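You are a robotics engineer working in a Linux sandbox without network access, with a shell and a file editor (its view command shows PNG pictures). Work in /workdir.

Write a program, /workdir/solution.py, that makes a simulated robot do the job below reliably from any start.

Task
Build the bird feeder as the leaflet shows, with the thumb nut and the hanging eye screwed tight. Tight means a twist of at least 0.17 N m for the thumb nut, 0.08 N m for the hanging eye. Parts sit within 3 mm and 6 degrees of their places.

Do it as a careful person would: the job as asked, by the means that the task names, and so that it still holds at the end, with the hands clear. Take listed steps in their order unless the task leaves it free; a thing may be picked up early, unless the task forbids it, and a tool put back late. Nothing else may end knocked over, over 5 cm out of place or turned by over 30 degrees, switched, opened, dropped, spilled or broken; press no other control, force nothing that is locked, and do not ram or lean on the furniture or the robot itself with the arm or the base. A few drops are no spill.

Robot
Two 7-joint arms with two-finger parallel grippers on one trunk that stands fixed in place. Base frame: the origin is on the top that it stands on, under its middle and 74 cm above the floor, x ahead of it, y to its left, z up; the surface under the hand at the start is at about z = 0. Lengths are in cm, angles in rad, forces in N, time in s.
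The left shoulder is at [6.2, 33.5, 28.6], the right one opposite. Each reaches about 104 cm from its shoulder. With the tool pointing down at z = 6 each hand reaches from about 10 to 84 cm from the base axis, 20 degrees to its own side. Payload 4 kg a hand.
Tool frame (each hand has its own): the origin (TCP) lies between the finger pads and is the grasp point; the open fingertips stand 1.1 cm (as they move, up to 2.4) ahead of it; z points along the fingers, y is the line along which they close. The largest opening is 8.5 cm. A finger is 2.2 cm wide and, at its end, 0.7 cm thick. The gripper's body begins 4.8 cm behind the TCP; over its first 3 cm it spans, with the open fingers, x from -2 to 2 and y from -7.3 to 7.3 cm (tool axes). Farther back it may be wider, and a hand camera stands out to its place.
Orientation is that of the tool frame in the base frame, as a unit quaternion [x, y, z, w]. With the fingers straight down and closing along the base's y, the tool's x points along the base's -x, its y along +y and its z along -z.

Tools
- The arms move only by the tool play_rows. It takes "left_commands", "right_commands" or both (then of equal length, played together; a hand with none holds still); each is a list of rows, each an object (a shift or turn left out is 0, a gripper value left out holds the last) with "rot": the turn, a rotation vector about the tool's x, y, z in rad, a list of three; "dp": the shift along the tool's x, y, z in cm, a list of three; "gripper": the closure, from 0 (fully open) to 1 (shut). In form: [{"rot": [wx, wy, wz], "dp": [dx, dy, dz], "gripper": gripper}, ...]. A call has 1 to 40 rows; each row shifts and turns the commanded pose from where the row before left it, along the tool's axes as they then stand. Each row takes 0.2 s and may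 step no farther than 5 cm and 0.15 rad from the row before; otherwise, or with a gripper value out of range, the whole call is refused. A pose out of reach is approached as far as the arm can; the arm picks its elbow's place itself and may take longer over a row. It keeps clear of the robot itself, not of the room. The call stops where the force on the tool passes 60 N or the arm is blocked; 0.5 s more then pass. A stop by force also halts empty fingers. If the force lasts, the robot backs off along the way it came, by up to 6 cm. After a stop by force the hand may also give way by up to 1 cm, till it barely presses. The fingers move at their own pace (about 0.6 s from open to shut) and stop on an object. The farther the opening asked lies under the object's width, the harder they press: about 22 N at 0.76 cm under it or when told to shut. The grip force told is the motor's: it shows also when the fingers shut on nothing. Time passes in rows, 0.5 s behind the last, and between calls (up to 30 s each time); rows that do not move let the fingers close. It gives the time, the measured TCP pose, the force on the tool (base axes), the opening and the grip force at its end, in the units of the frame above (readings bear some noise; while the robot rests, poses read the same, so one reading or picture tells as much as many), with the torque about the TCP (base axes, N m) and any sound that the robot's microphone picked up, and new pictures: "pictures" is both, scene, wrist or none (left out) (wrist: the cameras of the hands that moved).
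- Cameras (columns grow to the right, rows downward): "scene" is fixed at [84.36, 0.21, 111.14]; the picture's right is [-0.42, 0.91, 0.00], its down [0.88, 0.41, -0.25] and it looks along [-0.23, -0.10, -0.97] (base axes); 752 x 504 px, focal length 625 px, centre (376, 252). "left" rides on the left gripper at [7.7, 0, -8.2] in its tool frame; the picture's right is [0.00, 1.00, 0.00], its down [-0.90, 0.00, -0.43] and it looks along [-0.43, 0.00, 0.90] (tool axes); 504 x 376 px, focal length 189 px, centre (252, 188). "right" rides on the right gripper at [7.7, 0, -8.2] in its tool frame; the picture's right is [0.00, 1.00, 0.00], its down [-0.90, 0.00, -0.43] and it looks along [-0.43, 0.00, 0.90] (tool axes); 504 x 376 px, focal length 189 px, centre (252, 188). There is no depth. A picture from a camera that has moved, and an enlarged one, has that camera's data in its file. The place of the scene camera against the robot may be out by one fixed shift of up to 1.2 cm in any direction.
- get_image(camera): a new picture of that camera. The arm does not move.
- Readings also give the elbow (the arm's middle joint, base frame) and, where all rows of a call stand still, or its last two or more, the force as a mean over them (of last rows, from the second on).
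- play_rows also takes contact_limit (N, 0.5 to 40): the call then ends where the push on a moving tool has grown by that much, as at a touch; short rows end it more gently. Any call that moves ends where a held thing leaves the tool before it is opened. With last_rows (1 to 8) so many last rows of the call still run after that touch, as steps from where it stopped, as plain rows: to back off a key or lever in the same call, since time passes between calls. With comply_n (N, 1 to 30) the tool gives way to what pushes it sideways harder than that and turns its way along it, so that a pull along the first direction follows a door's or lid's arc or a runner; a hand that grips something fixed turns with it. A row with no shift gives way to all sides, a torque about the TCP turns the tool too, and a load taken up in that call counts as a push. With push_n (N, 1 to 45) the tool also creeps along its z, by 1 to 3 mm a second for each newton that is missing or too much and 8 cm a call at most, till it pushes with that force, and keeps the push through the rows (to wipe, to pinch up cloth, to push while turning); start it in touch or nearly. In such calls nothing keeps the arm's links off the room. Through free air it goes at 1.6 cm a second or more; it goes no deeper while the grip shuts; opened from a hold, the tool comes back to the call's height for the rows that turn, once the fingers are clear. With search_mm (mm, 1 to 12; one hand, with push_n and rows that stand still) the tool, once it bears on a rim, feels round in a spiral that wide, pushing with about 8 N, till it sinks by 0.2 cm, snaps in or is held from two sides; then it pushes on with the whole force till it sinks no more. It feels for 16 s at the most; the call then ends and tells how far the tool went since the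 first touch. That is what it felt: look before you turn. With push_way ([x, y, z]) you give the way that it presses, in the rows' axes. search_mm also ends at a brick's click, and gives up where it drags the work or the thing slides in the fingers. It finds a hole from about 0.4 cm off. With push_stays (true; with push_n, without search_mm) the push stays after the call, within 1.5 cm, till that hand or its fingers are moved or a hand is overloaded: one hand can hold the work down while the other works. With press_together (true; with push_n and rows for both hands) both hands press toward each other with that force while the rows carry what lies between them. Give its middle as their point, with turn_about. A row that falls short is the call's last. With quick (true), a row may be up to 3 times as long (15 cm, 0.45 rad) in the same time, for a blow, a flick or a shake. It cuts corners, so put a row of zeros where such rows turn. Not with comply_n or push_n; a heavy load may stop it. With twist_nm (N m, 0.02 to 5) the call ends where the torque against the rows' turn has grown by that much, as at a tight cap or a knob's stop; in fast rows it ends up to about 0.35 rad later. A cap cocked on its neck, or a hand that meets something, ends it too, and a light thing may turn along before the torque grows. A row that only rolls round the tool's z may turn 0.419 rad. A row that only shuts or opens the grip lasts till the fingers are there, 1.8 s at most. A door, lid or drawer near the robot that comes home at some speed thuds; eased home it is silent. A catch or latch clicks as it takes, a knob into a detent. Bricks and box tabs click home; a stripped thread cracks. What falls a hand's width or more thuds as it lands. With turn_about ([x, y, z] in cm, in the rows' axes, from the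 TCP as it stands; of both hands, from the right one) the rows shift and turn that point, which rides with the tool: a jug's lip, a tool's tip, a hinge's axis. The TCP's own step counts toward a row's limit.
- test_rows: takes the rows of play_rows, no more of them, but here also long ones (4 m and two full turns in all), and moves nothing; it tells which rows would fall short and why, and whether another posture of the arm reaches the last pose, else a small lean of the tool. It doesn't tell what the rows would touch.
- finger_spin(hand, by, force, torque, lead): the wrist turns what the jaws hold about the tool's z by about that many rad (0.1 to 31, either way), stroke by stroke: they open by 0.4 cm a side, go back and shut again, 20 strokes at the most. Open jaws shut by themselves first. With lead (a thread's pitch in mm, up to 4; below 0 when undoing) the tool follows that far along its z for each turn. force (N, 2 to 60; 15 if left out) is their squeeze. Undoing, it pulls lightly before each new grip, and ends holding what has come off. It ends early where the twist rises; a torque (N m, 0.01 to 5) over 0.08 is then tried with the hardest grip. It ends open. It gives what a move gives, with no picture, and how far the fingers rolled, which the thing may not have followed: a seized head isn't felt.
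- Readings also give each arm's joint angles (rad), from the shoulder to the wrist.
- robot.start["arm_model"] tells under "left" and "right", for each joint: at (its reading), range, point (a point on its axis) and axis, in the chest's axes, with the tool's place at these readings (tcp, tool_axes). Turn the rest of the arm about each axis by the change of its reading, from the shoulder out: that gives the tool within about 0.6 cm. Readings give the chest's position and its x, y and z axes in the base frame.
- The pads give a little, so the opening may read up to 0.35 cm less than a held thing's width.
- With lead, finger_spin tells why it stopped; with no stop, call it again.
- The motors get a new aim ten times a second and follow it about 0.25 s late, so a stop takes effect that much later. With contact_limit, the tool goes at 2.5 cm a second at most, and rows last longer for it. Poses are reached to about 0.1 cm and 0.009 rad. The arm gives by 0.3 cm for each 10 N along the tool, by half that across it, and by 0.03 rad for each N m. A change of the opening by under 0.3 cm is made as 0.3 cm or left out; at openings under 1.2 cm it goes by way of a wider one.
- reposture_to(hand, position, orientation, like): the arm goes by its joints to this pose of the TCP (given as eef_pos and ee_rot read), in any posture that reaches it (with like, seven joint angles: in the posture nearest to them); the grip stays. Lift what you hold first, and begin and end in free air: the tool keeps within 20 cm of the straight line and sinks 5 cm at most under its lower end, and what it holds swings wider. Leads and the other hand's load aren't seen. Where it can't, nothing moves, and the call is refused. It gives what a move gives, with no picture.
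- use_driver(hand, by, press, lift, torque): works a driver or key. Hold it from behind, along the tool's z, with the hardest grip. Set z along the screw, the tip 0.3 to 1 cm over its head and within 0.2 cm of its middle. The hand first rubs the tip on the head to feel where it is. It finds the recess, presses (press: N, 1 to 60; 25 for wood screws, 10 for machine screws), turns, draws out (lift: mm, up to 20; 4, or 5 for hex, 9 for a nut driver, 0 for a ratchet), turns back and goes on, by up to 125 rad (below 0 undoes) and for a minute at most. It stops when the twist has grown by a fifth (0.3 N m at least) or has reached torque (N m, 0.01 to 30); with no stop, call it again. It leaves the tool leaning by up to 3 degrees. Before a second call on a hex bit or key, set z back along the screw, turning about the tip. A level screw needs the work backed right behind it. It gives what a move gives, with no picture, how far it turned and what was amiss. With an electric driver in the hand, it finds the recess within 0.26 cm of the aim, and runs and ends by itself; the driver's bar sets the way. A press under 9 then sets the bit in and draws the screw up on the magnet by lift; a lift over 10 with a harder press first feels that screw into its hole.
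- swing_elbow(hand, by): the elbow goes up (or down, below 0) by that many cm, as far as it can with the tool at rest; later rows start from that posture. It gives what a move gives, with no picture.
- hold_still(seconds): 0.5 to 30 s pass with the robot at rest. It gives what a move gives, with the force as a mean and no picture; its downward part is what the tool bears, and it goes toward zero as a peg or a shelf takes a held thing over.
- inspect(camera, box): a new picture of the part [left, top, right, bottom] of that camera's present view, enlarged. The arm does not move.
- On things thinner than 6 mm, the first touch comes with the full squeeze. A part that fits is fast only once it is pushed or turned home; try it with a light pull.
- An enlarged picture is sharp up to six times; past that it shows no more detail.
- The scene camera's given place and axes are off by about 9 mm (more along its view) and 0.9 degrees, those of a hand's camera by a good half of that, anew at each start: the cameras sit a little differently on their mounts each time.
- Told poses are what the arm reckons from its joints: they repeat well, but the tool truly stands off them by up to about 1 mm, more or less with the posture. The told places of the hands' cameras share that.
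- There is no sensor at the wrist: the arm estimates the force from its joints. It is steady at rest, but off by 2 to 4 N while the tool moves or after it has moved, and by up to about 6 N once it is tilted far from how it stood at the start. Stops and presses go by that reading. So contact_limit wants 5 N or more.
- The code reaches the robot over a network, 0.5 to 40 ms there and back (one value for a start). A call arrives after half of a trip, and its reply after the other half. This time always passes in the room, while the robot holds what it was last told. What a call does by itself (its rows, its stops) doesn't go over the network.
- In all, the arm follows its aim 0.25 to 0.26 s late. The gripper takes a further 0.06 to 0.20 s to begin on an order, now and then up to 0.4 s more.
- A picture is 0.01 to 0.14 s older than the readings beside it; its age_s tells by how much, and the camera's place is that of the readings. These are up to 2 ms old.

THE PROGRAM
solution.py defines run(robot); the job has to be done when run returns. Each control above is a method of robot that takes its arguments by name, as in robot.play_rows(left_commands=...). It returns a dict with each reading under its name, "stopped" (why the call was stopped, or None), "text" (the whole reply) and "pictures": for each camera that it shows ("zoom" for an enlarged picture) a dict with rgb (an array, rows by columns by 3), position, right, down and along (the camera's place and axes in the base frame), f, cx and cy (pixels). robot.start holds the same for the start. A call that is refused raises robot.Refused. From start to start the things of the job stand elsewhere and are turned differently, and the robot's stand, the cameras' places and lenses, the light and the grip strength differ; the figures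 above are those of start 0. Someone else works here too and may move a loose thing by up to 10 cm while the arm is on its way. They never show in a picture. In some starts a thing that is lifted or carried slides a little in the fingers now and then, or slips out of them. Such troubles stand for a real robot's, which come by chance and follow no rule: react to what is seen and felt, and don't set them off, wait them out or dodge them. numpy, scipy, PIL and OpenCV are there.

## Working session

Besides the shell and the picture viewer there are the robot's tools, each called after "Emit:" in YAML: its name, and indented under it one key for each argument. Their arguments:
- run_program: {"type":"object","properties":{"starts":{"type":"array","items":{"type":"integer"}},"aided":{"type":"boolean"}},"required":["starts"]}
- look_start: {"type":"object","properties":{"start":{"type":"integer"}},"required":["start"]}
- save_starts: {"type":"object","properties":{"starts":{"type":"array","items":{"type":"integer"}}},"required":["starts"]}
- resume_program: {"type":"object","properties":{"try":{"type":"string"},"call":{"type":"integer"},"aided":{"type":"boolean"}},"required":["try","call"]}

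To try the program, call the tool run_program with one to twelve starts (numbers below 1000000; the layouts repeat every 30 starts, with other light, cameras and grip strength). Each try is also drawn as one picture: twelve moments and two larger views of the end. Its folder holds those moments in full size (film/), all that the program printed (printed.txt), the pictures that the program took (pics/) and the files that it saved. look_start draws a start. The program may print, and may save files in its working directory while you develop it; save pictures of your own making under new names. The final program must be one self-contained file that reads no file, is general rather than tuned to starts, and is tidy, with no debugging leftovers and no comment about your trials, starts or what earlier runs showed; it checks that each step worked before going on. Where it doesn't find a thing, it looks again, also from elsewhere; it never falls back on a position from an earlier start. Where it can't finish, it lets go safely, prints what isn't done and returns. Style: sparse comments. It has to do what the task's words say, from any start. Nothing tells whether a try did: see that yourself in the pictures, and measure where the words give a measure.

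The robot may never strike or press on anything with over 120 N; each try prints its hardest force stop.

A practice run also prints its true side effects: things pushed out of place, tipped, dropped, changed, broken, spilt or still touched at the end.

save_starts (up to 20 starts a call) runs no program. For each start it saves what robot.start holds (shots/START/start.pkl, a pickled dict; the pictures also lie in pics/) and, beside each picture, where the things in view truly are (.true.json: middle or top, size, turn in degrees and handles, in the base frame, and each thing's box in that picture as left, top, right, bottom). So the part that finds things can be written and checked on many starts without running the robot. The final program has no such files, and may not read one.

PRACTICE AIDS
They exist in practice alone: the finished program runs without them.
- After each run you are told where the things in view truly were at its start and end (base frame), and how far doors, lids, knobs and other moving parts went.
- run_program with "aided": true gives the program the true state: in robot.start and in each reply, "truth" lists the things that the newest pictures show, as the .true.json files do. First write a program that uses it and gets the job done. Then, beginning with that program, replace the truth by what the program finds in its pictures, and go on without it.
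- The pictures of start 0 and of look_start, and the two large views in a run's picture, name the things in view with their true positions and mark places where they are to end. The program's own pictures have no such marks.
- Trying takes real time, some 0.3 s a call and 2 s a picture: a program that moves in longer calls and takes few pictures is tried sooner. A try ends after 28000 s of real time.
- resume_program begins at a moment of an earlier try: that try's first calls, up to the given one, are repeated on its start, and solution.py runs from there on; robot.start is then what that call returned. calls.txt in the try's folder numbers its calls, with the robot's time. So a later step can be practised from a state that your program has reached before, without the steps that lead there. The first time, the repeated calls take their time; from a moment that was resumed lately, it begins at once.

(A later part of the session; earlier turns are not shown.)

```bash
cd /workdir && cat dev/g_look.py; cat dev/x1.py dev/x2.py dev/t_res.py dev/t_all.py dev/mk.sh; cat tmp/plan.py tmp/st.py tmp/gc.py tmp/all.sh
```

```text
# ---------------------------------------------------------------- looking

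def zoom_box(view, points, margin):
    """The part of a picture that holds the points."""
    pixels = np.clip(view.project(points), 0, view.size)
    pad = margin * view.scale(points.mean(0))
    low, high = pixels.min(0) - pad, pixels.max(0) + pad
    half = view.size * np.clip(((high - low) / view.size).max(), 1 / 6, 1) / 2
    middle = np.clip((low + high) / 2, half, view.size - half)
    return [int(round(v)) for v in (*(middle - half), *(middle + half))]


def table_colour(view):
    """The commonest pale colour in front of the robot."""
    points = view.on_level(np.dstack(np.meshgrid(*(np.arange(0, n, 3) for n in view.size))), 0)
    near = (np.abs(points[..., 0] - 45) < 35) & (np.abs(points[..., 1]) < 60) & ~view.covered([], 0)[::3, ::3]
    colours = view.smooth[::3, ::3][near if near.sum() > 500 else ...].reshape(-1, 3) + 4
    hues = np.log(colours[:, [0, 2]] / colours[:, 1:2])
    pale = (colours[:, 1] > 0.8 * np.percentile(colours[:, 1], 85)) & (colours.max(1) < 256) & (np.abs(hues) < 0.4).all(1)
    colours, hues = colours[pale], hues[pale]
    if len(colours) < 50:
        return view.white
    counts = np.histogram2d(*hues.T, bins=80, range=[(-0.4, 0.4)] * 2)[0]
    peak = (np.array(np.unravel_index(cv2.GaussianBlur(counts, (0, 0), 1).argmax(), counts.shape)) + 0.5) / 100 - 0.4
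    return np.median(colours[np.linalg.norm(hues - peak, axis=1) < 0.025], 0) - 4


class Camera:
    """Finds things and keeps track of them."""

    def __init__(self, rig, name):
        self.rig, self.name = rig, name
        self.wide = View(rig.state["pictures"][name])
        self.error, self.white, self.calibrated = Pose(), table_colour(self.wide), False

    def picture(self, points, margin):
        if points is None:
            return self.rig.call("get_image", camera=self.name)["pictures"][self.name]
        return self.rig.call("inspect", camera=self.name, box=zoom_box(self.wide, points, margin))["pictures"]["zoom"]

    def close_up(self, kind, pose, margin):
        """The nut is enlarged less, so that its knurl passes for a smooth rim."""
        return self.view(pose @ SKINS[kind], max(margin, 3.0) if kind == "nut" else margin)

    def beside(self, thing):
        return [other for other in self.rig.things if other is not thing and norm(other.centre - thing.centre) < 40]

    def doubt_at(self, point):
        return 0.003 * norm(point - self.wide.frame.p) if self.calibrated else 0.025 * norm(point - self.wide.frame.p)

    def fit_standing(self, thing, doubt, views=None, sink=0.08, lean=None):
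        """Fits a thing that rests on a level surface."""
        views = views or [self.close_up(thing.kind, thing.pose, 0.4 + 2 * doubt)]
        lean = lean or (0.003 if thing.level else 0.03)
        spin = 1e-4 if thing.kind in ROUND and thing.level else min(0.25, 0.01 + doubt / BOUNDS[thing.kind][1] / 1.5)
        return fit_shape(views, thing.kind, thing.pose, [doubt, doubt, sink, lean, lean, spin], others=self.beside(thing))

    def guesses(self, view, kind, point, reach):
        """How a thing, or one that looks much like it, may lie round a point: scores and things, the best first."""
        found = []
        alike = [thing for thing in self.rig.things if TINT_OF.get(thing.kind, TINT_OF[kind]) == TINT_OF[kind]]
        for kind in ("cone", "nut") if TINT_OF[kind] == "yellow" else (kind,):
            for score, pose in Matcher(view, kind, point, reach, alike).best(rests(kind)):
                found.append((score - 0.05 * (pose.tilt > 0.1 and kind != "eye"), Thing(kind, pose)))
        return sorted(found, key=lambda entry: -entry[0])

    def refine(self, view, thing):
        """Puts a guessed pose right; tells how well the thing's edges show."""
        loose = {} if self.calibrated else {"sink": 1.0, "lean": 0.015}
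        centre = thing.centre
        if thing.kind == "base":
            thing.pose = self.fit_standing(thing, 0.3, [view], **loose).pose
            thing.pose = best_turn(view, thing)
        fit = self.fit_standing(thing, 0.25, [view], **loose)
        if not thing.level and fit.support < 0.8:
            leaning = self.fit_standing(thing, 0.3, [view], 0.3, 0.2)
            fit = leaning if leaning.support > fit.support + 0.1 else fit
        if thing.level:
            middle = fit.pose @ BOUNDS[thing.kind][0]
            fit.pose = fit.pose.shifted(view.on_level(view.project(middle), centre[2]) - middle)
            up = rot_x(PI * (thing.pose.tilt > 1))
            R = rot_z(0 if thing.kind in ROUND else fit.pose.yaw) @ up
            fit.pose = Pose(fit.pose @ BOUNDS[thing.kind][0] - R @ BOUNDS[thing.kind][0], R)
        thing.pose, thing.doubt = fit.pose, self.doubt_at(thing.centre)
        return fit.support * (fit.count > 40)

    def confirm(self, guess):
        """Looks closely at a guess; gives the thing that is there, if any."""
        view, best = self.close_up(guess.kind, guess.pose, 2.5), (1.15, None)
        guesses = self.guesses(view, guess.kind, guess.centre, 1.5)
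        for score, rough in guesses[:5]:
            if score < max(0.3, guesses[0][0] - 0.15) or best[0] > score + 0.88:
                break
            for floor in self.rig.floors(rough):
                there = view.on_level(view.project(rough.centre), rough.centre[2] + floor)
                thing = Thing(rough.kind, rough.pose.shifted(there - rough.centre))
                support = self.refine(view, thing)
                LOG('confirm', self.name, thing.kind, round(score, 2), round(support, 2), thing.pose.p.round(1), round(thing.pose.tilt / DEG), self.rig.plausible(thing))
                if support < 0.4:
                    break
                merit, thing = (score + support, thing) if self.rig.plausible(thing) else (score + support - 0.15, None)
                if support > 0.6 and merit > best[0]:
                    best = merit, thing
        return best[1]

    def find(self, view, kind, spots, least):
        """Tries spots, the likeliest first; tells whether anything was found."""
        guesses = [self.guesses(view, kind, point, reach)[0] for point, reach in spots]
        count = len(self.rig.things)
        LOG('spots', kind, [(round(s, 2), *g.centre[:2].round()) for s, g in guesses if s > 0.3])
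        guesses = [(score, guess) for score, guess in guesses if score > least and on_table(view, guess, self.rig.things)]
        for _, guess in sorted(guesses, key=lambda entry: -entry[0])[:6]:
            thing = kind in self.rig.missing() and self.confirm(guess)
            if thing and thing.kind in self.rig.missing():
                self.rig.add(thing)
        return len(self.rig.things) > count

    def search(self, view, kinds=tuple(COUNTS)):
        """Adds the missing things that a view shows."""
        rig = self.rig
        for kind in kinds:
            tried = []
            while kind in rig.missing() and kind != "leaflet":
                spots = [(point, reach) for point, reach in blobs(view, kind, rig.things) if all(norm(point - old) > 0.7 for old in tried)]
                tried += [point for point, _ in spots]
                if not self.find(view, kind, spots, 0.42):
                    break
            if kind == "leaflet" and kind in rig.missing():
                pose, score = find_leaflet(view, rig.things)
                LOG('leaflet', round(score, 2))
                if score > 0.36:
                    rig.add(Thing(kind, pose, 0.5 + self.doubt_at(pose.p)))
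        for kind in set(kinds) & set(rig.missing()) - set(FIXTURES):
            points = np.array([thing.pose @ vec(x, y, 3) for thing in rig.things for x, y in ON_TOP.get(thing.kind, ())]).reshape(-1, 3)
            points = points[view.shows(points, 5)]
            self.find(view, kind, [(point, 3.5) for point in points[view.unhidden(points, [])]], 0.27)

    def review(self, view, things):
        """Forgets those things that a view shows to be gone, and puts the others right."""
        for thing in things:
            points = (thing.pose @ SKINS[thing.kind])[::5]
            if np.mean(view.shows(points, 5) & view.unhidden(points, [t for t in self.beside(thing) if not t.fitted])) < 0.7:
                continue
            doubt = max(0.2, thing.doubt, self.doubt_at(thing.centre))
            fit = self.fit_standing(thing, doubt, [view])
            if fit.support < 0.55:
                fit = self.fit_standing(thing, doubt)
            if fit.count > 25 and (fit.support < 0.42 or norm(fit.pose.p - thing.pose.p) > 0.3 + 2 * doubt):
                LOG('gone', self.name, thing.kind, round(fit.support, 2), np.round(fit.pose.p - thing.pose.p, 2))
                self.rig.forget(thing)
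            elif fit.support > 0.6 and self.doubt_at(thing.centre) < thing.doubt:
                self.rig.move(thing, standing(thing, fit.pose), self.doubt_at(thing.centre))


class SceneCamera(Camera):
    def __init__(self, rig):
        super().__init__(rig, "scene")

    def view(self, points=None, margin=0.4):
        """A new picture, enlarged round the points if there are any."""
        balls = [ball for arm in self.rig.arms.values() for ball in arm.screen(True)]
        return View(self.picture(points, margin), self.error, self.white, None, balls)

    def calibrate(self, base):
        """Finds where the camera stands, from the base whose place the hands have measured."""
        self.white = table_colour(self.view())
        view = self.close_up("base", base.pose, 6.0)
        seen = Matcher(view, "base", base.centre, 6.0, []).best([base.pose])[0][1]
        views = [self.close_up("base", seen, 1.5), self.view(seen @ DISH, 1.5)]
        for doubt in (1.0, 0.3):
            fit = fit_shape(views, "base", seen, doubt * vec(0.5, 0.5, 1.0, 0.015, 0.015, 0.03))
            seen = fit.pose
        LOG('scene', round(fit.support, 2), np.round(seen.p - base.pose.p, 2))
        if fit.support < 0.5:
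            raise Failed("the scene camera does not show the base clearly")
        self.wide.frame = base.pose @ seen.inverse() @ self.wide.told
        self.error, self.calibrated = self.wide.told.inverse() @ self.wide.frame, True


class HandCamera(Camera):
    def __init__(self, arm):
        super().__init__(arm.rig, arm.name)
        self.arm, self.mount = arm, arm.pose.inverse() @ self.wide.told

    def view(self, points=None, margin=0.4):
        """A new picture, enlarged round the points if there are any."""
        arm = self.arm
        self.wide.frame = arm.pose @ self.mount @ self.error
        picture = self.picture(points, margin)
        pads, rest = hand_solids(arm.gap)
        if arm.held:
            arm.held.pose = arm.pose @ arm.hold
        return View(picture, self.error, self.white, (arm.pose, pads + rest[:7]), arm.screen(False) + arm.other.screen(True))

    def fit_held(self, view=None):
        """Fits the thing between the fingers, as near as may be to where it sat before."""
        arm, others = self.arm, self.beside(self.arm.held)
        view = view or self.close_up(arm.held.kind, arm.pose @ arm.hold, 0.9)

        def fit(doubt):
            spread = doubt * vec(0.25, 0.06, 0.25, 0.015, 0.08, 0.02)
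            return fit_shape([view], arm.held.kind, arm.pose @ arm.hold, spread, arm.pose.R, others, arm.pose @ vec(0, 0, 1.2), doubt > 0.5)

        best = fit(0.1)
        sight = unit(best.pose.p - view.frame.p)
        for doubt in (1.0, 2.5):
            if best.support < 0.75:
                loose = fit(doubt)
                if loose.support > best.support + 0.08 + 0.3 * min(abs((loose.pose.p - best.pose.p) @ sight), 0.5):
                    best = loose
        return best

    def calibrate(self, thing):
        """Finds how the camera sits on its mount, from views of one thing all round."""
        arm = self.arm
        top = max((thing.pose @ SKINS[thing.kind])[:, 2].max(), 8)
        sightings, seen = [], Thing(thing.kind, thing.pose)

        def look(doubt):
            views = [self.view(seen.pose @ SKINS[seen.kind], 2.5 * doubt)]
            if seen.kind == "base":
                views.insert(0, self.view(seen.pose @ DISH, 2.5 * doubt))
            return views[0], fit_shape(views, seen.kind, seen.pose, [doubt, doubt, 0.5, 0.012, 0.012, 0.05], others=self.beside(thing))

        def sight():
            if not sightings:
                fit = look(0.7 + thing.doubt)[1]
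                seen.pose = fit.pose if fit.support > 0.45 else seen.pose
            view, fit = look(0.7)
            if fit.support < 0.45:
                return
            sightings.append((view.told, view.frame, fit))
            self.error, seen.pose, _ = lens_error_from(sightings, seen.pose) if len(sightings) > 1 else (self.error, fit.pose, 0)

        inward = unit((arm.chain.shoulder - thing.centre) * vec(1, 1, 0))
        spots = [vec(*thing.centre[:2], top + rise) + nearer * inward for rise, nearer in ((5, 0), (10, 0), (10, 6))]
        rolls = ([Leg(Pose(spot, tool_axes(arm.pose.yaw + start + way * k)), arm.gap) for k in (0, 2, 4)]
                 for spot in spots for start in (0, 0.8, -0.8, 1.6, -1.6, 2.4, -2.4, PI) for way in (1, -1))
        roll = next((legs for legs in rolls if len(arm.postures_for(legs)[0]) and arm.way_clear(legs[0].pose, legs)), None)
        if not roll:
            raise Blocked(f"the {arm.name} hand cannot look down on the {thing.kind}")
        arm.travel(roll)
        self.white = table_colour(self.view())
        for leg in roll:
            arm.go([leg.pose])
            sight()
        for back in (0, 1.2, 2.4):
            yaw = roll[2].pose.yaw - back * np.sign(wrap(roll[1].pose.yaw - roll[0].pose.yaw))
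            leg = Leg(Pose(roll[0].pose.p + (2 * UP if top > 10 else -3 * UP) + 2 * heading(yaw), tool_axes(yaw, 30 * DEG)), arm.gap)
            if len(sightings) < 5 and arm.can_follow(arm.q, arm.pose, [leg])[0][0] and arm.way_clear(arm.pose, [leg]):
                arm.go([leg.pose])
                sight()
        groups = (group for n in (5, 4, 3) for group in itertools.combinations(sightings, n))
        results = (lens_error_from(group, seen.pose) for group in groups)
        self.error, seen.pose, misfit = next((result for result in results if result[2] < 1.0), (Pose(), None, None))
        if misfit is None:
            raise Failed(f"the views of the {thing.kind} do not agree")
        self.rig.move(thing, standing(thing, seen.pose))
        self.calibrated = True
        LOG('cal', self.name, thing.kind, len(sightings), round(misfit, 2), np.round(self.error.p, 2), show(thing.pose), self.rig.state['time'])


def standing(thing, pose):
    """A fitted pose, set level at the thing's height if it stands upright."""
    if not thing.level:
        return pose
    return Pose(vec(*pose.p[:2], thing.pose.p[2]), rot_z(0 if thing.kind in ROUND else pose.yaw - thing.pose.yaw) @ thing.pose.R)


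def port_yaw(view, ring):
    """The turn of a ring that puts its brass ports where the picture shows them, and how clearly."""
    angles = np.arange(0, 360, 2) * DEG
    rim = np.arange(12) * PI / 6
    around = angles[:, None] + 0.5 / 2.95 * np.cos(rim)
    points = ring.pose @ np.stack([2.97 * np.cos(around), 2.97 * np.sin(around), 1.6 + 0.5 * np.sin(rim) + 0 * around], -1)
    facing = ((points - ring.centre) * unit(view.frame.p - points)).sum(-1) > 0.8
    r, g, b = np.moveaxis(view.sample(view.smooth, view.project(points)), -1, 0)
    brass = np.clip((r - b) / (r + g + b + 20) * 5 - 0.2, 0, 1) * (r > 0.95 * g) * facing * view.shows(points)
    score = brass.mean(1).reshape(4, -1).sum(0)
    mean = np.sum(score ** 4 * np.exp(4j * angles[:45]))
    return np.angle(mean) / 4, score.max()


import pickle, time, json
NAMES={'feeder base':'base','perch':'perch','seed cone':'cone','port ring':'ring','seed tube':'tube','feeder roof':'roof','thumb nut':'nut','hanging eye':'eye','leaflet':'leaflet','perch holder':'holder'}
def from_truth(T):
    out=[]
    for t in T:
        k=NAMES[t['name']]; R=rot_z(t['yaw']*DEG)
        if t['tilt']: R=R@rot_x(t['tilt']*DEG)
        out.append(Thing(k,Pose(np.array(t['centre'])-R@vec(0,0,t['size'][2]/2),R)))
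        if not t['tilt']: out[-1].pose.p[2]=t['foot_top_z'][0]
    return out
def overlay(view,things,others=(),gamma=.7,col=(0,0,255)):
    im=(255*(view.rgb[:,:,::-1]/255.)**gamma).astype(np.uint8).copy()
    for t in things:
        P,W,O=seen_edges(view,t,[o for o in others if o is not t],500)
        for u,o in zip(view.project(t.pose@P),O):
            x,y=np.rint(u).astype(int); im[y,x]=col if o else (255,0,255)
    return im
def fingers(gap):
    p,r=hand_solids(gap); return p+r[:7]
def load_view(fn,which='zoom',err=None):
    d=pickle.load(open(fn,'rb')); return View(d[which],err,table_colour(View(d['full'])),(Pose(*d['pose']),fingers(d['gap'])))
def truth_of(s):
    import sys; sys.path.insert(0,'/workdir/dev'); import ext
    return from_truth(ext.things(s%30))
def show(p): return f"{np.round(p.p,3)} yaw {p.yaw/DEG:.2f} tilt {np.round(p.R[:2,2]/DEG,2)}"
import base64, os
import inspect as _insp
np.set_printoptions(legacy='1.25',suppress=True)
def forces(a): return f"F{np.round(a.reading('force'),1)} M{np.round(a.reading('moment'),2)}"
LOGFILE=[None]; VIEWS=[0]; CALLS=[0]
def LOG(*a): print('  ',*a,f'#{VIEWS[0]}',file=LOGFILE[0],flush=True)
def record_views(cls):
    old=cls.view
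    def view(s,*a,**k):
        v=old(s,*a,**k); rig=s.rig; VIEWS[0]+=1; st=_insp.stack(0); arm=getattr(s,'arm',None)
        pickle.dump(dict(jpg=cv2.imencode('.jpg',v.rgb,[1,97,cv2.IMWRITE_JPEG_SAMPLING_FACTOR,cv2.IMWRITE_JPEG_SAMPLING_FACTOR_444])[1],told=(v.told.p,v.told.R),f=v.f,mid=v.middle,err=(s.error.p,s.error.R),white=s.white,tool=arm and (arm.pose.p,arm.pose.R),gap=arm and arm.gap,balls=v.balls,
          things=[(t.kind,t.pose.p,t.pose.R,t.doubt,t.fitted) for t in rig.things],held=rig.things.index(arm.held) if arm and arm.held else None,by=[f.function for f in st[1:5]],time=rig.state['time'],arm=s.name,truth=rig.state.get('truth')),open(f'v_{VIEWS[0]:03d}.pkl','wb'))
        return v
    cls.view=view
def recorded(fn):
    d=pickle.load(open(fn,'rb')); p,R=d['told']
    v=View(dict(rgb=cv2.imdecode(d['jpg'],1),position=p,right=R[:,0],down=R[:,1],along=R[:,2],f=d['f'],cx=d['mid'][0]+.5,cy=d['mid'][1]+.5),Pose(*d['err']),d['white'],d['tool'] and (Pose(*d['tool']),fingers(d['gap'])),d.get('balls',()))
    v.things=[Thing(k,Pose(p,R),do,f) for k,p,R,do,f in d['things']]; v.held=None if d['held'] is None else v.things[d['held']]; v.by=d['by']; v.tool=d['tool'] and Pose(*d['tool']); v.time=d['time']; v.gap=d['gap']; v.name=d['arm']; v.truth=d.get('truth')
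    return v
def save_state(rig,name,extra=None):
    cam=lambda c:dict(err=(c.error.p,c.error.R),cal=c.calibrated,white=c.white)
    d=dict(things=[(t.kind,t.pose.p,t.pose.R,t.doubt,t.fitted) for t in rig.things],
      arms={n:dict(cam(a.camera),held=rig.things.index(a.held) if a.held else None,hold=(a.hold.p,a.hold.R) if a.held else None,aim=(a.aim.p,a.aim.R),grip=(a.grip.tool.p,a.grip.tool.R,a.grip.width,a.grip.cost,a.grip.final) if a.held else None) for n,a in rig.arms.items()},
      scene=cam(rig.scene),start=rig.first,ground=rig.ground,active=rig.active and rig.active.name,extra=extra,lost={k:(p.p,p.R) for k,p in rig.lost.items()},state={k:v for k,v in rig.state.items() if k!='pictures'})
    pickle.dump(d,open(f'state_{name}.pkl','wb'))
def load_state(rig,d):
    rig.things=[Thing(k,Pose(p,R),do,f) for k,p,R,do,f in d['things']]
    def cam(c,e): c.error=Pose(*e['err']); c.calibrated=e['cal']; c.white=e['white']; c.wide.frame=c.wide.told@c.error
    cam(rig.scene,d['scene'])
    for n,a in rig.arms.items():
        e=d['arms'][n]; cam(a.camera,e); a.aim=Pose(*e['aim'])
        if e['held'] is not None: a.held=rig.things[e['held']]; a.hold=Pose(*e['hold']); g=e['grip']; a.grip=Grip(Pose(*g[:2]),*g[2:])
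    rig.ground=d['ground']; rig.active=rig.arms.get(d['active']); rig.lost={k:Pose(*p) for k,p in d['lost'].items()}
class Wrap:
    def __init__(s,robot,start): s.r=robot; s.start=start
    def __getattr__(s,k):
        f=getattr(s.r,k)
        if k=='Refused': return f
        def g(**a):
            try: r=f(**a)
            except s.r.Refused as e: LOG('REFUSED',k,str(e)[:200],np.round(a.get('like',0),2)); raise
            CALLS[0]+=1
            if k=='test_rows' and 'fall short' in r['text']: LOG('TEST',r['text'][:400])
            if k=='reposture_to': pass
            if r.get('stopped') and 'changed by as much as was asked' not in r['stopped']: LOG('stopped:',r['stopped'][:200])
            for line in r['text'].splitlines():
                if 'sound' in line.lower() or 'heard' in line.lower(): LOG(line[:150])
            return r
        return g
def dev_run(robot,state=None,stop=None):
    global Rig, advance, print, STEPS
    import builtins, traceback
    LOGFILE[0]=open('log.txt','w'); record_views(HandCamera); record_views(SceneCamera)
    def print(*a,file=None,**k):
        builtins.print(*a,file=LOGFILE[0],flush=True)
        if file is None: builtins.print(*a,f'#{VIEWS[0]}')
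    d=state and pickle.load(open(state,'rb')); RealRig,real_advance=Rig,advance
    if d: STEPS=[[STEPS[d['extra'][0]][k] for k in d['extra'][1]]]+STEPS[d['extra'][0]+1:]; skipped=d['extra'][0]
    def Rig(w):
        rig=RealRig(w); rig.first=dict(w.start)
        if d: rig.state.update(robot.start); rig.state.update(robot.hold_still(seconds=.5)); load_state(rig,d)
        return rig
    def advance(rig,seats):
        n=[k for k,s in enumerate(ALL_STEPS) if seats[0] in s][0]
        save_state(rig,f'{CALLS[0]:03d}',(n,[ALL_STEPS[n].index(s) for s in seats])); LOG('-- call',CALLS[0],'t',rig.state['time'])
        if stop is not None: stop(rig,n)
        real_advance(rig,seats)
    try: main_run(Wrap(robot,d['start'] if d else robot.start))
    except SystemExit: pass
    except Exception: print(traceback.format_exc()[-1500:])
ALL_STEPS=list(STEPS); main_run=run
def run(robot):
    n0=[0]
    def stop(rig,n):
        n0[0]+=1
        if n0[0]>1: raise SystemExit
    dev_run(robot,'/workdir/runs/026_start0/state_116.pkl',stop)
def run(robot): dev_run(robot)
#!/bin/bash
cd /workdir; cat dev/[a-r]_*.py > lib.py; cat lib.py "$@" > solution.py; cat dev/x1.py dev/x2.py >> lib.py; python3 -c "import solution"
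import sys; sys.path[:0]=['/workdir','/workdir/dev']
from fake import *
import lib
class Stop(Exception): pass
def do(v,s):
    a=v.arm
    if rig.active is not a: a.other.park()
    rig.active=a; r=F.rep
    try: a.travel(v.legs); a.set_gap(v.legs[0].gap); a.go([l.pose for l in v.legs[1:]])
    except Blocked as e: raise Stop(s+f'[{e} {v.thing.kind} {v.legs[0].pose.p.round()}]')
    return s+'*'*(F.rep>r)
for n in map(int,sys.argv[1:]):
    F=Fake(n); rig=Rig(F); rig.things+=truth_of(n); t0=time.time(); out=[]; lib.LOGFILE[0]=open("/dev/null","w"); [setattr(a.camera,"calibrated",True) for a in rig.arms.values()]; rig.ground=[t.centre[:2] for t in rig.things[1:]]
    try:
      for seats in STEPS:
        k=seats[0].kind; seats=list(seats)
        while seats:
            s=k[:2]+':'
            for it in range(5):
                P=Planner(rig,seats)
                try: v=P.choose([t for t in rig.of_kind(k) if not t.fitted])
                except Failed as e:
                    s+='FAIL'; th=([t for t in rig.of_kind(k) if not t.fitted]+[Thing(k,Pose())])[0]; s+=str(th.centre.round()); th.fitted=True; th.pose=rig.base.pose@seats.pop().pose; break
                a=v.arm; s+=a.name[0]; h=v.grip.tool.inverse(); s=do(v,s); a.held,a.hold,a.grip=v.thing,h,v.grip; a.set_gap(v.grip.width)
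                if a.pose.apart(v.tool)<1: a.go([v.legs[0].pose],strict=False)
                w=v.grip.final and visit_to_seat(a,v.thing,h,v.grip.width,seats)
                if w: s=do(w,s+'>'); a.held=None; a.set_gap(w.legs[-1].gap); k in SCREWED and a.go([a.pose@Pose((0,0,-6))]); v.thing.pose=w.place; v.thing.fitted=True; seats.remove(w.seat); break
                with rig.supposing(): w=P.relay(a,v.thing,h,v.grip)
                if not w: s+='NORELAY'; a.held=None; continue
                s=do(w,s+('^' if w.place.tilt<.1 else '_')); a.held=None; v.thing.pose=w.place; a.go([w.legs[0].pose],strict=False)
            else: s+='LOOP'; seats.pop()
            out.append(s)
    except Stop as e: out.append(str(e))
    print(n,' '.join(out),'sim',round(F.t),'cpu',round(time.time()-t0),flush=True)
import sys,glob; sys.path[:0]=['/workdir','/workdir/dev']
from fake import *
import lib
lib.LOGFILE[0]=sys.stdout
def rig_from(run,call):
    d=pickle.load(open(glob.glob('/workdir/runs/'+run.replace('_','_start'))[0]+f'/state_{call:03d}.pkl','rb'))
    F=Fake(0); F.start=st=d['start']; F.ch={h:Chain(st['arm_model'][h],np.array(st['chest position'])) for h in HANDS}
    rig=Rig(F); rig.state.update(d['state']); load_state(rig,d)
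    for h,a in rig.arms.items(): F.aim[h]=a.aim; F.q[h]=F.ch[h].settle(a.q,a.aim)[0]; F.gap[h]=a.gap
    return rig,F,[STEPS[d['extra'][0]][k] for k in d['extra'][1]]
import sys; sys.path.insert(0,'/workdir')
from lib import *
for kind,G in GRIPS.items():
    print(kind)
    for k,g in enumerate(G):
        if kind=='ring' and g.final and k%6: continue
        pads,rest=hand_solids(g.width+.1); sk=np.vstack([s.skin(.3 if s.radius<5 else 1) for s in pads+rest]); d=distance_to(SOLIDS[kind],g.tool@sk,1).min()
        tk=[]
        for tilt in RESTS[kind]:
            T=[resting(kind,tilt,0)@s@g.tool for s in symmetries(kind,tilt>20)]; T=[t for t in T if t.R[2,2]<-.3 and abs(t.R[2,1])<.3]
            c=max([((t@sk)[:,2].min(),math.acos(-t.R[2,2])/DEG) for t in T],default=None)
            if c and c[0]>-.2: tk.append(f'{tilt}:{c[0]:.2f}@{c[1]:.0f}')
        r,P=layings(kind,g)
        if d<.04 or k>=0: print(' ',k,f'self {d:.2f}' if d<.04 else '',tk,'lay',r,[(round(p.tilt/DEG),round(math.acos(-(p@g.tool).R[2,2])/DEG)) for p in P][:1])
#!/bin/bash
cd /workdir; export OMP_NUM_THREADS=1
timeout 3000 python3 $1 $(seq 0 2 29) > tmp/p0.txt 2>&1 &
timeout 3000 python3 $1 $(seq 1 2 29) > tmp/p1.txt 2>&1; wait; cat tmp/p0.txt tmp/p1.txt | sort -s -n -k1,1 | cut -c1-${2:-220}
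```

```bash
cd /workdir && cp -r dev dev_ctx5 && sed -i 's/math.acos(-t.R\[2,2\])/math.acos(min(1,-t.R[2,2]))/; s/math.acos(-(p@g.tool).R\[2,2\])/math.acos(min(1,-(p@g.tool).R[2,2]))/' tmp/gc.py && bash dev/mk.sh dev/x1.py dev/x2.py dev/t_all.py && python3 tmp/gc.py; cat dev/fake.py dev/ext.py
```

```text
perch
  0  ['0:2.49@22'] lay 0 [(0, 22)]
  1  ['0:2.42@32'] lay 0 [(0, 32)]
  2  ['0:2.59@14'] lay 0 [(0, 14)]
  3  ['0:2.39@42'] lay 0 [(0, 42)]
  4  ['0:2.82@0'] lay 0 [(0, 0)]
  5  ['0:2.51@20'] lay 0 [(0, 20)]
  6  ['0:2.39@40'] lay 0 [(0, 40)]
  7  ['0:3.10@0'] lay 0 [(0, 0)]
  8  ['0:2.72@25'] lay 0 [(0, 25)]
  9  ['0:2.72@25'] lay 0 [(0, 25)]
  10  ['0:2.59@45'] lay 0 [(0, 45)]
  11  ['0:2.59@45'] lay 0 [(0, 45)]
  12  ['0:2.51@41', '86:0.07@45'] lay 0 [(0, 41)]
  13  ['0:2.69@33', '86:0.07@53'] lay 0 [(0, 33)]
  14  ['0:2.42@46', '86:0.07@40'] lay 0 [(0, 46)]
  15  ['0:2.29@54', '86:0.08@32'] lay 0 [(0, 54)]
  16  ['86:0.14@0'] lay 1 [(86, 0)]
  17  ['86:0.14@0'] lay 1 [(86, 0)]
  18  ['86:0.11@0'] lay 1 [(86, 0)]
  19  ['86:0.11@0'] lay 1 [(86, 0)]
cone
  0  ['0:1.53@36'] lay 0 [(0, 36)]
  1  ['0:1.49@43'] lay 0 [(0, 43)]
  2  ['0:2.00@0'] lay 0 [(0, 0)]
  3  ['0:1.68@20'] lay 0 [(0, 20)]
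  4  ['0:1.68@20'] lay 0 [(0, 20)]
  5  ['0:1.51@40'] lay 0 [(0, 40)]
  6  ['115:0.68@30'] lay 0 [(33, 52)]
  7  ['115:0.68@30'] lay 0 [(33, 52)]
  8  ['115:1.15@0'] lay 1 [(115, 0)]
  9  ['115:1.15@0', '180:0.94@65'] lay 1 [(115, 0)]
  10  ['115:0.63@35', '180:1.12@30'] lay 1 [(115, 35)]
  11  ['115:0.63@35', '180:1.12@30'] lay 1 [(115, 35)]
  12  ['115:0.49@65', '180:1.59@0'] lay 2 [(180, 0)]
ring
  0  ['0:1.83@36', '90:1.43@54'] lay 0 [(0, 36)]
  6  ['0:1.82@41', '90:1.41@49'] lay 0 [(0, 41)]
  12  ['0:0.92@0'] lay 0 [(0, 0)]
  13  ['0:0.61@20', '90:0.85@70'] lay 0 [(0, 20)]
  14  ['0:0.61@20'] lay 0 [(0, 20)]
  15  ['0:0.47@40', '90:1.42@50'] lay 0 [(0, 40)]
  16  ['90:1.44@35'] lay 0 [(20, 35)]
  17  ['0:0.48@55', '90:1.44@35'] lay 0 [(0, 55)]
  18  ['90:1.87@0'] lay 1 [(90, 0)]
  19  ['90:1.87@0'] lay 1 [(90, 0)]
tube
  0  ['0:2.12@36', '90:0.86@54'] lay 0 [(0, 36)]
  1  ['0:2.11@43', '90:0.82@47'] lay 0 [(0, 43)]
  2  ['0:2.52@0'] lay 0 [(0, 0)]
  3  ['0:2.22@20', '90:0.40@70'] lay 0 [(0, 20)]
  4  ['0:2.22@20'] lay 0 [(0, 20)]
  5  ['0:2.11@40', '90:0.83@50'] lay 0 [(0, 40)]
  6  ['0:0.70@55', '90:0.98@35'] lay 0 [(0, 55)]
  7  ['0:1.48@55', '90:0.98@35'] lay 0 [(0, 55)]
  8  ['90:1.42@0'] lay 1 [(90, 0)]
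  9  ['90:1.42@0'] lay 1 [(90, 0)]
roof
  0  ['0:2.81@0'] lay 0 [(0, 0)]
  1  ['0:3.10@15'] lay 0 [(0, 15)]
  2  ['0:3.10@15'] lay 0 [(0, 15)]
  3  ['0:2.92@30'] lay 0 [(0, 30)]
  4  ['0:2.92@30'] lay 0 [(0, 30)]
  5  ['0:3.10@42'] lay 0 [(0, 42)]
  6  ['0:3.10@42'] lay 0 [(0, 42)]
nut
  0  ['0:0.31@0'] lay 0 [(0, 0)]
  1  ['0:0.42@20'] lay 0 [(0, 20)]
  2  ['0:0.42@20'] lay 0 [(0, 20)]
  3  ['0:0.20@40', '90:-0.06@50'] lay 0 [(0, 40)]
  4  ['0:0.20@40', '90:-0.06@50'] lay 0 [(0, 40)]
  5  ['0:-0.12@58', '90:0.15@32'] lay 0 [(20, 38)]
  6  ['90:0.15@32'] lay 0 [(20, 38)]
  7  ['90:0.66@0'] lay 1 [(90, 0)]
  8  ['90:0.66@0'] lay 1 [(90, 0)]
  9  ['90:0.15@52', '180:0.04@38'] lay 1 [(90, 52)]
  10  ['90:0.15@52', '180:0.04@38'] lay 1 [(90, 52)]
  11  ['180:0.11@0'] lay 2 [(180, 0)]
eye
  0  ['0:1.66@0'] lay 0 [(0, 0)]
  1  ['0:1.71@25'] lay 0 [(0, 25)]
  2  ['0:1.71@25'] lay 0 [(0, 25)]
  3  ['0:1.56@45'] lay 0 [(0, 45)]
  4  ['0:1.56@45'] lay 0 [(0, 45)]
  5  ['0:0.64@68', '108:0.07@40'] lay 0 [(0, 68)]
  6  ['0:-0.02@71', '108:0.07@37'] lay 2 []
  7  ['0:1.07@42', '108:0.10@66'] lay 0 [(0, 42)]
  8  ['108:0.44@0'] lay 1 [(108, 0)]
  9  ['108:0.11@20'] lay 1 [(108, 20)]
  10 self -0.06 ['108:0.11@20'] lay 1 [(108, 20)]
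  11  ['108:0.44@0'] lay 1 [(108, 0)]
"""Kinematic stand-in for the robot."""
from lib import *
class Fake:
    class Refused(Exception): pass
    def __init__(s,n):
        s.start=pickle.load(open(f'/workdir/shots/{n}/start.pkl','rb')); st=s.start
        s.ch={h:Chain(st['arm_model'][h],np.array(st['chest position'])) for h in HANDS}
        s.aim={h:Pose(st[h+'_eef_pos'],Rotation.from_quat(st[h+'_ee_rot']).as_matrix()) for h in HANDS}
        s.q={h:s.ch[h].settle(np.array([st[h+'_joint angles']]),s.aim[h])[0] for h in HANDS}; s.gap={h:8.5 for h in HANDS}; s.t=0; s.rep=0; s.short=0
    def reply(s,stopped=None,text=''):
        d=dict(time=s.t,stopped=stopped,text=text)
        for h in HANDS:
            _,_,p,R=s.ch[h].forward(s.q[h]); d.update({h+'_eef_pos':p[0],h+'_ee_rot':Rotation.from_matrix(R[0]).as_quat(),h+'_joint angles':s.q[h][0],h+'_finger_gap':s.gap[h]})
        return d
    def go(s,h,rows):
        q,aim,gap,ch=s.q[h],s.aim[h],s.gap[h],s.ch[h]; short=False
        for r in rows:
            to=aim@Pose(r.get('dp',(0,0,0)),turn(r.get('rot',(0,0,0))))
            for p in aim.steps_to(to,2.5,.07):
                q,left=ch.settle(q,p,2)
                if ch.room(q)[0]<0 or left[0]>.004: short=True; q=np.clip(q,ch.low,ch.high)
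            aim=to
            if 'gripper' in r: gap=8.53*(1-r['gripper'])
        return q,aim,gap,short
    def play_rows(s,**k):
        st=None
        for h in HANDS:
            if h+'_commands' in k:
                s.q[h],s.aim[h],s.gap[h],short=s.go(h,k[h+'_commands']); s.t+=.5+.2*len(k[h+'_commands'])
                if short: st='fell short'; s.short+=1
        return s.reply(st)
    def get_image(s,camera): return dict(pictures={camera:s.start['pictures'][camera]})
    def inspect(s,camera,box):
        p=dict(s.start['pictures'][camera]); H,W=p['rgb'].shape[:2]; l,t,r,b=box; k=min(W/(r-l),2.); s.zooms=getattr(s,'zooms',0)+1
        p['rgb']=cv2.resize(p['rgb'][t:b,l:r],None,fx=k,fy=k,interpolation=cv2.INTER_CUBIC); p['f']*=k; p['cx']=(p['cx']-l)*k; p['cy']=(p['cy']-t)*k
        return dict(pictures=dict(zoom=p))
    def test_rows(s,**k):
        return dict(text='fall short' if any(s.go(h,k[h+'_commands'])[3] for h in HANDS if h+'_commands' in k) else 'ok')
    def reposture_to(s,hand,position,orientation,like):
        s.aim[hand]=Pose(position,Rotation.from_quat(orientation).as_matrix()); s.q[hand]=s.ch[hand].settle(np.array([like]),s.aim[hand])[0]; s.t+=10; s.rep+=1
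        return s.reply()
import json,pickle,numpy as np
def things(s):
    th={}
    for k in (s,s+30):
        for c in ['scene','left','right']:
            try: T=json.load(open(f'/workdir/shots/{k}/pics/000_{c}.true.json'))['things']
            except: continue
            for t in T:
                if not any(o['name']==t['name'] and np.linalg.norm(np.subtract(o['centre'],t['centre']))<1.5 for o in th.values()): th[len(th)]=t
    return list(th.values())
if __name__=='__main__':
  for s in range(30):
    T=things(s); out=[]
    for t in T:
        c=np.array(t['centre'][:2]); dl=np.linalg.norm(c-[6,33]); dr=np.linalg.norm(c-[6,-33]); do=np.linalg.norm(c)
        if t['name'] not in('leaflet','perch holder') and (min(dl,dr)>70 or min(dl,dr)<24 or do<20 or c[0]<12): out.append(f"{t['name'][-5:]}{c.round().tolist()} {dl:.0f}/{dr:.0f}")
    print(s,len(T),out)
```

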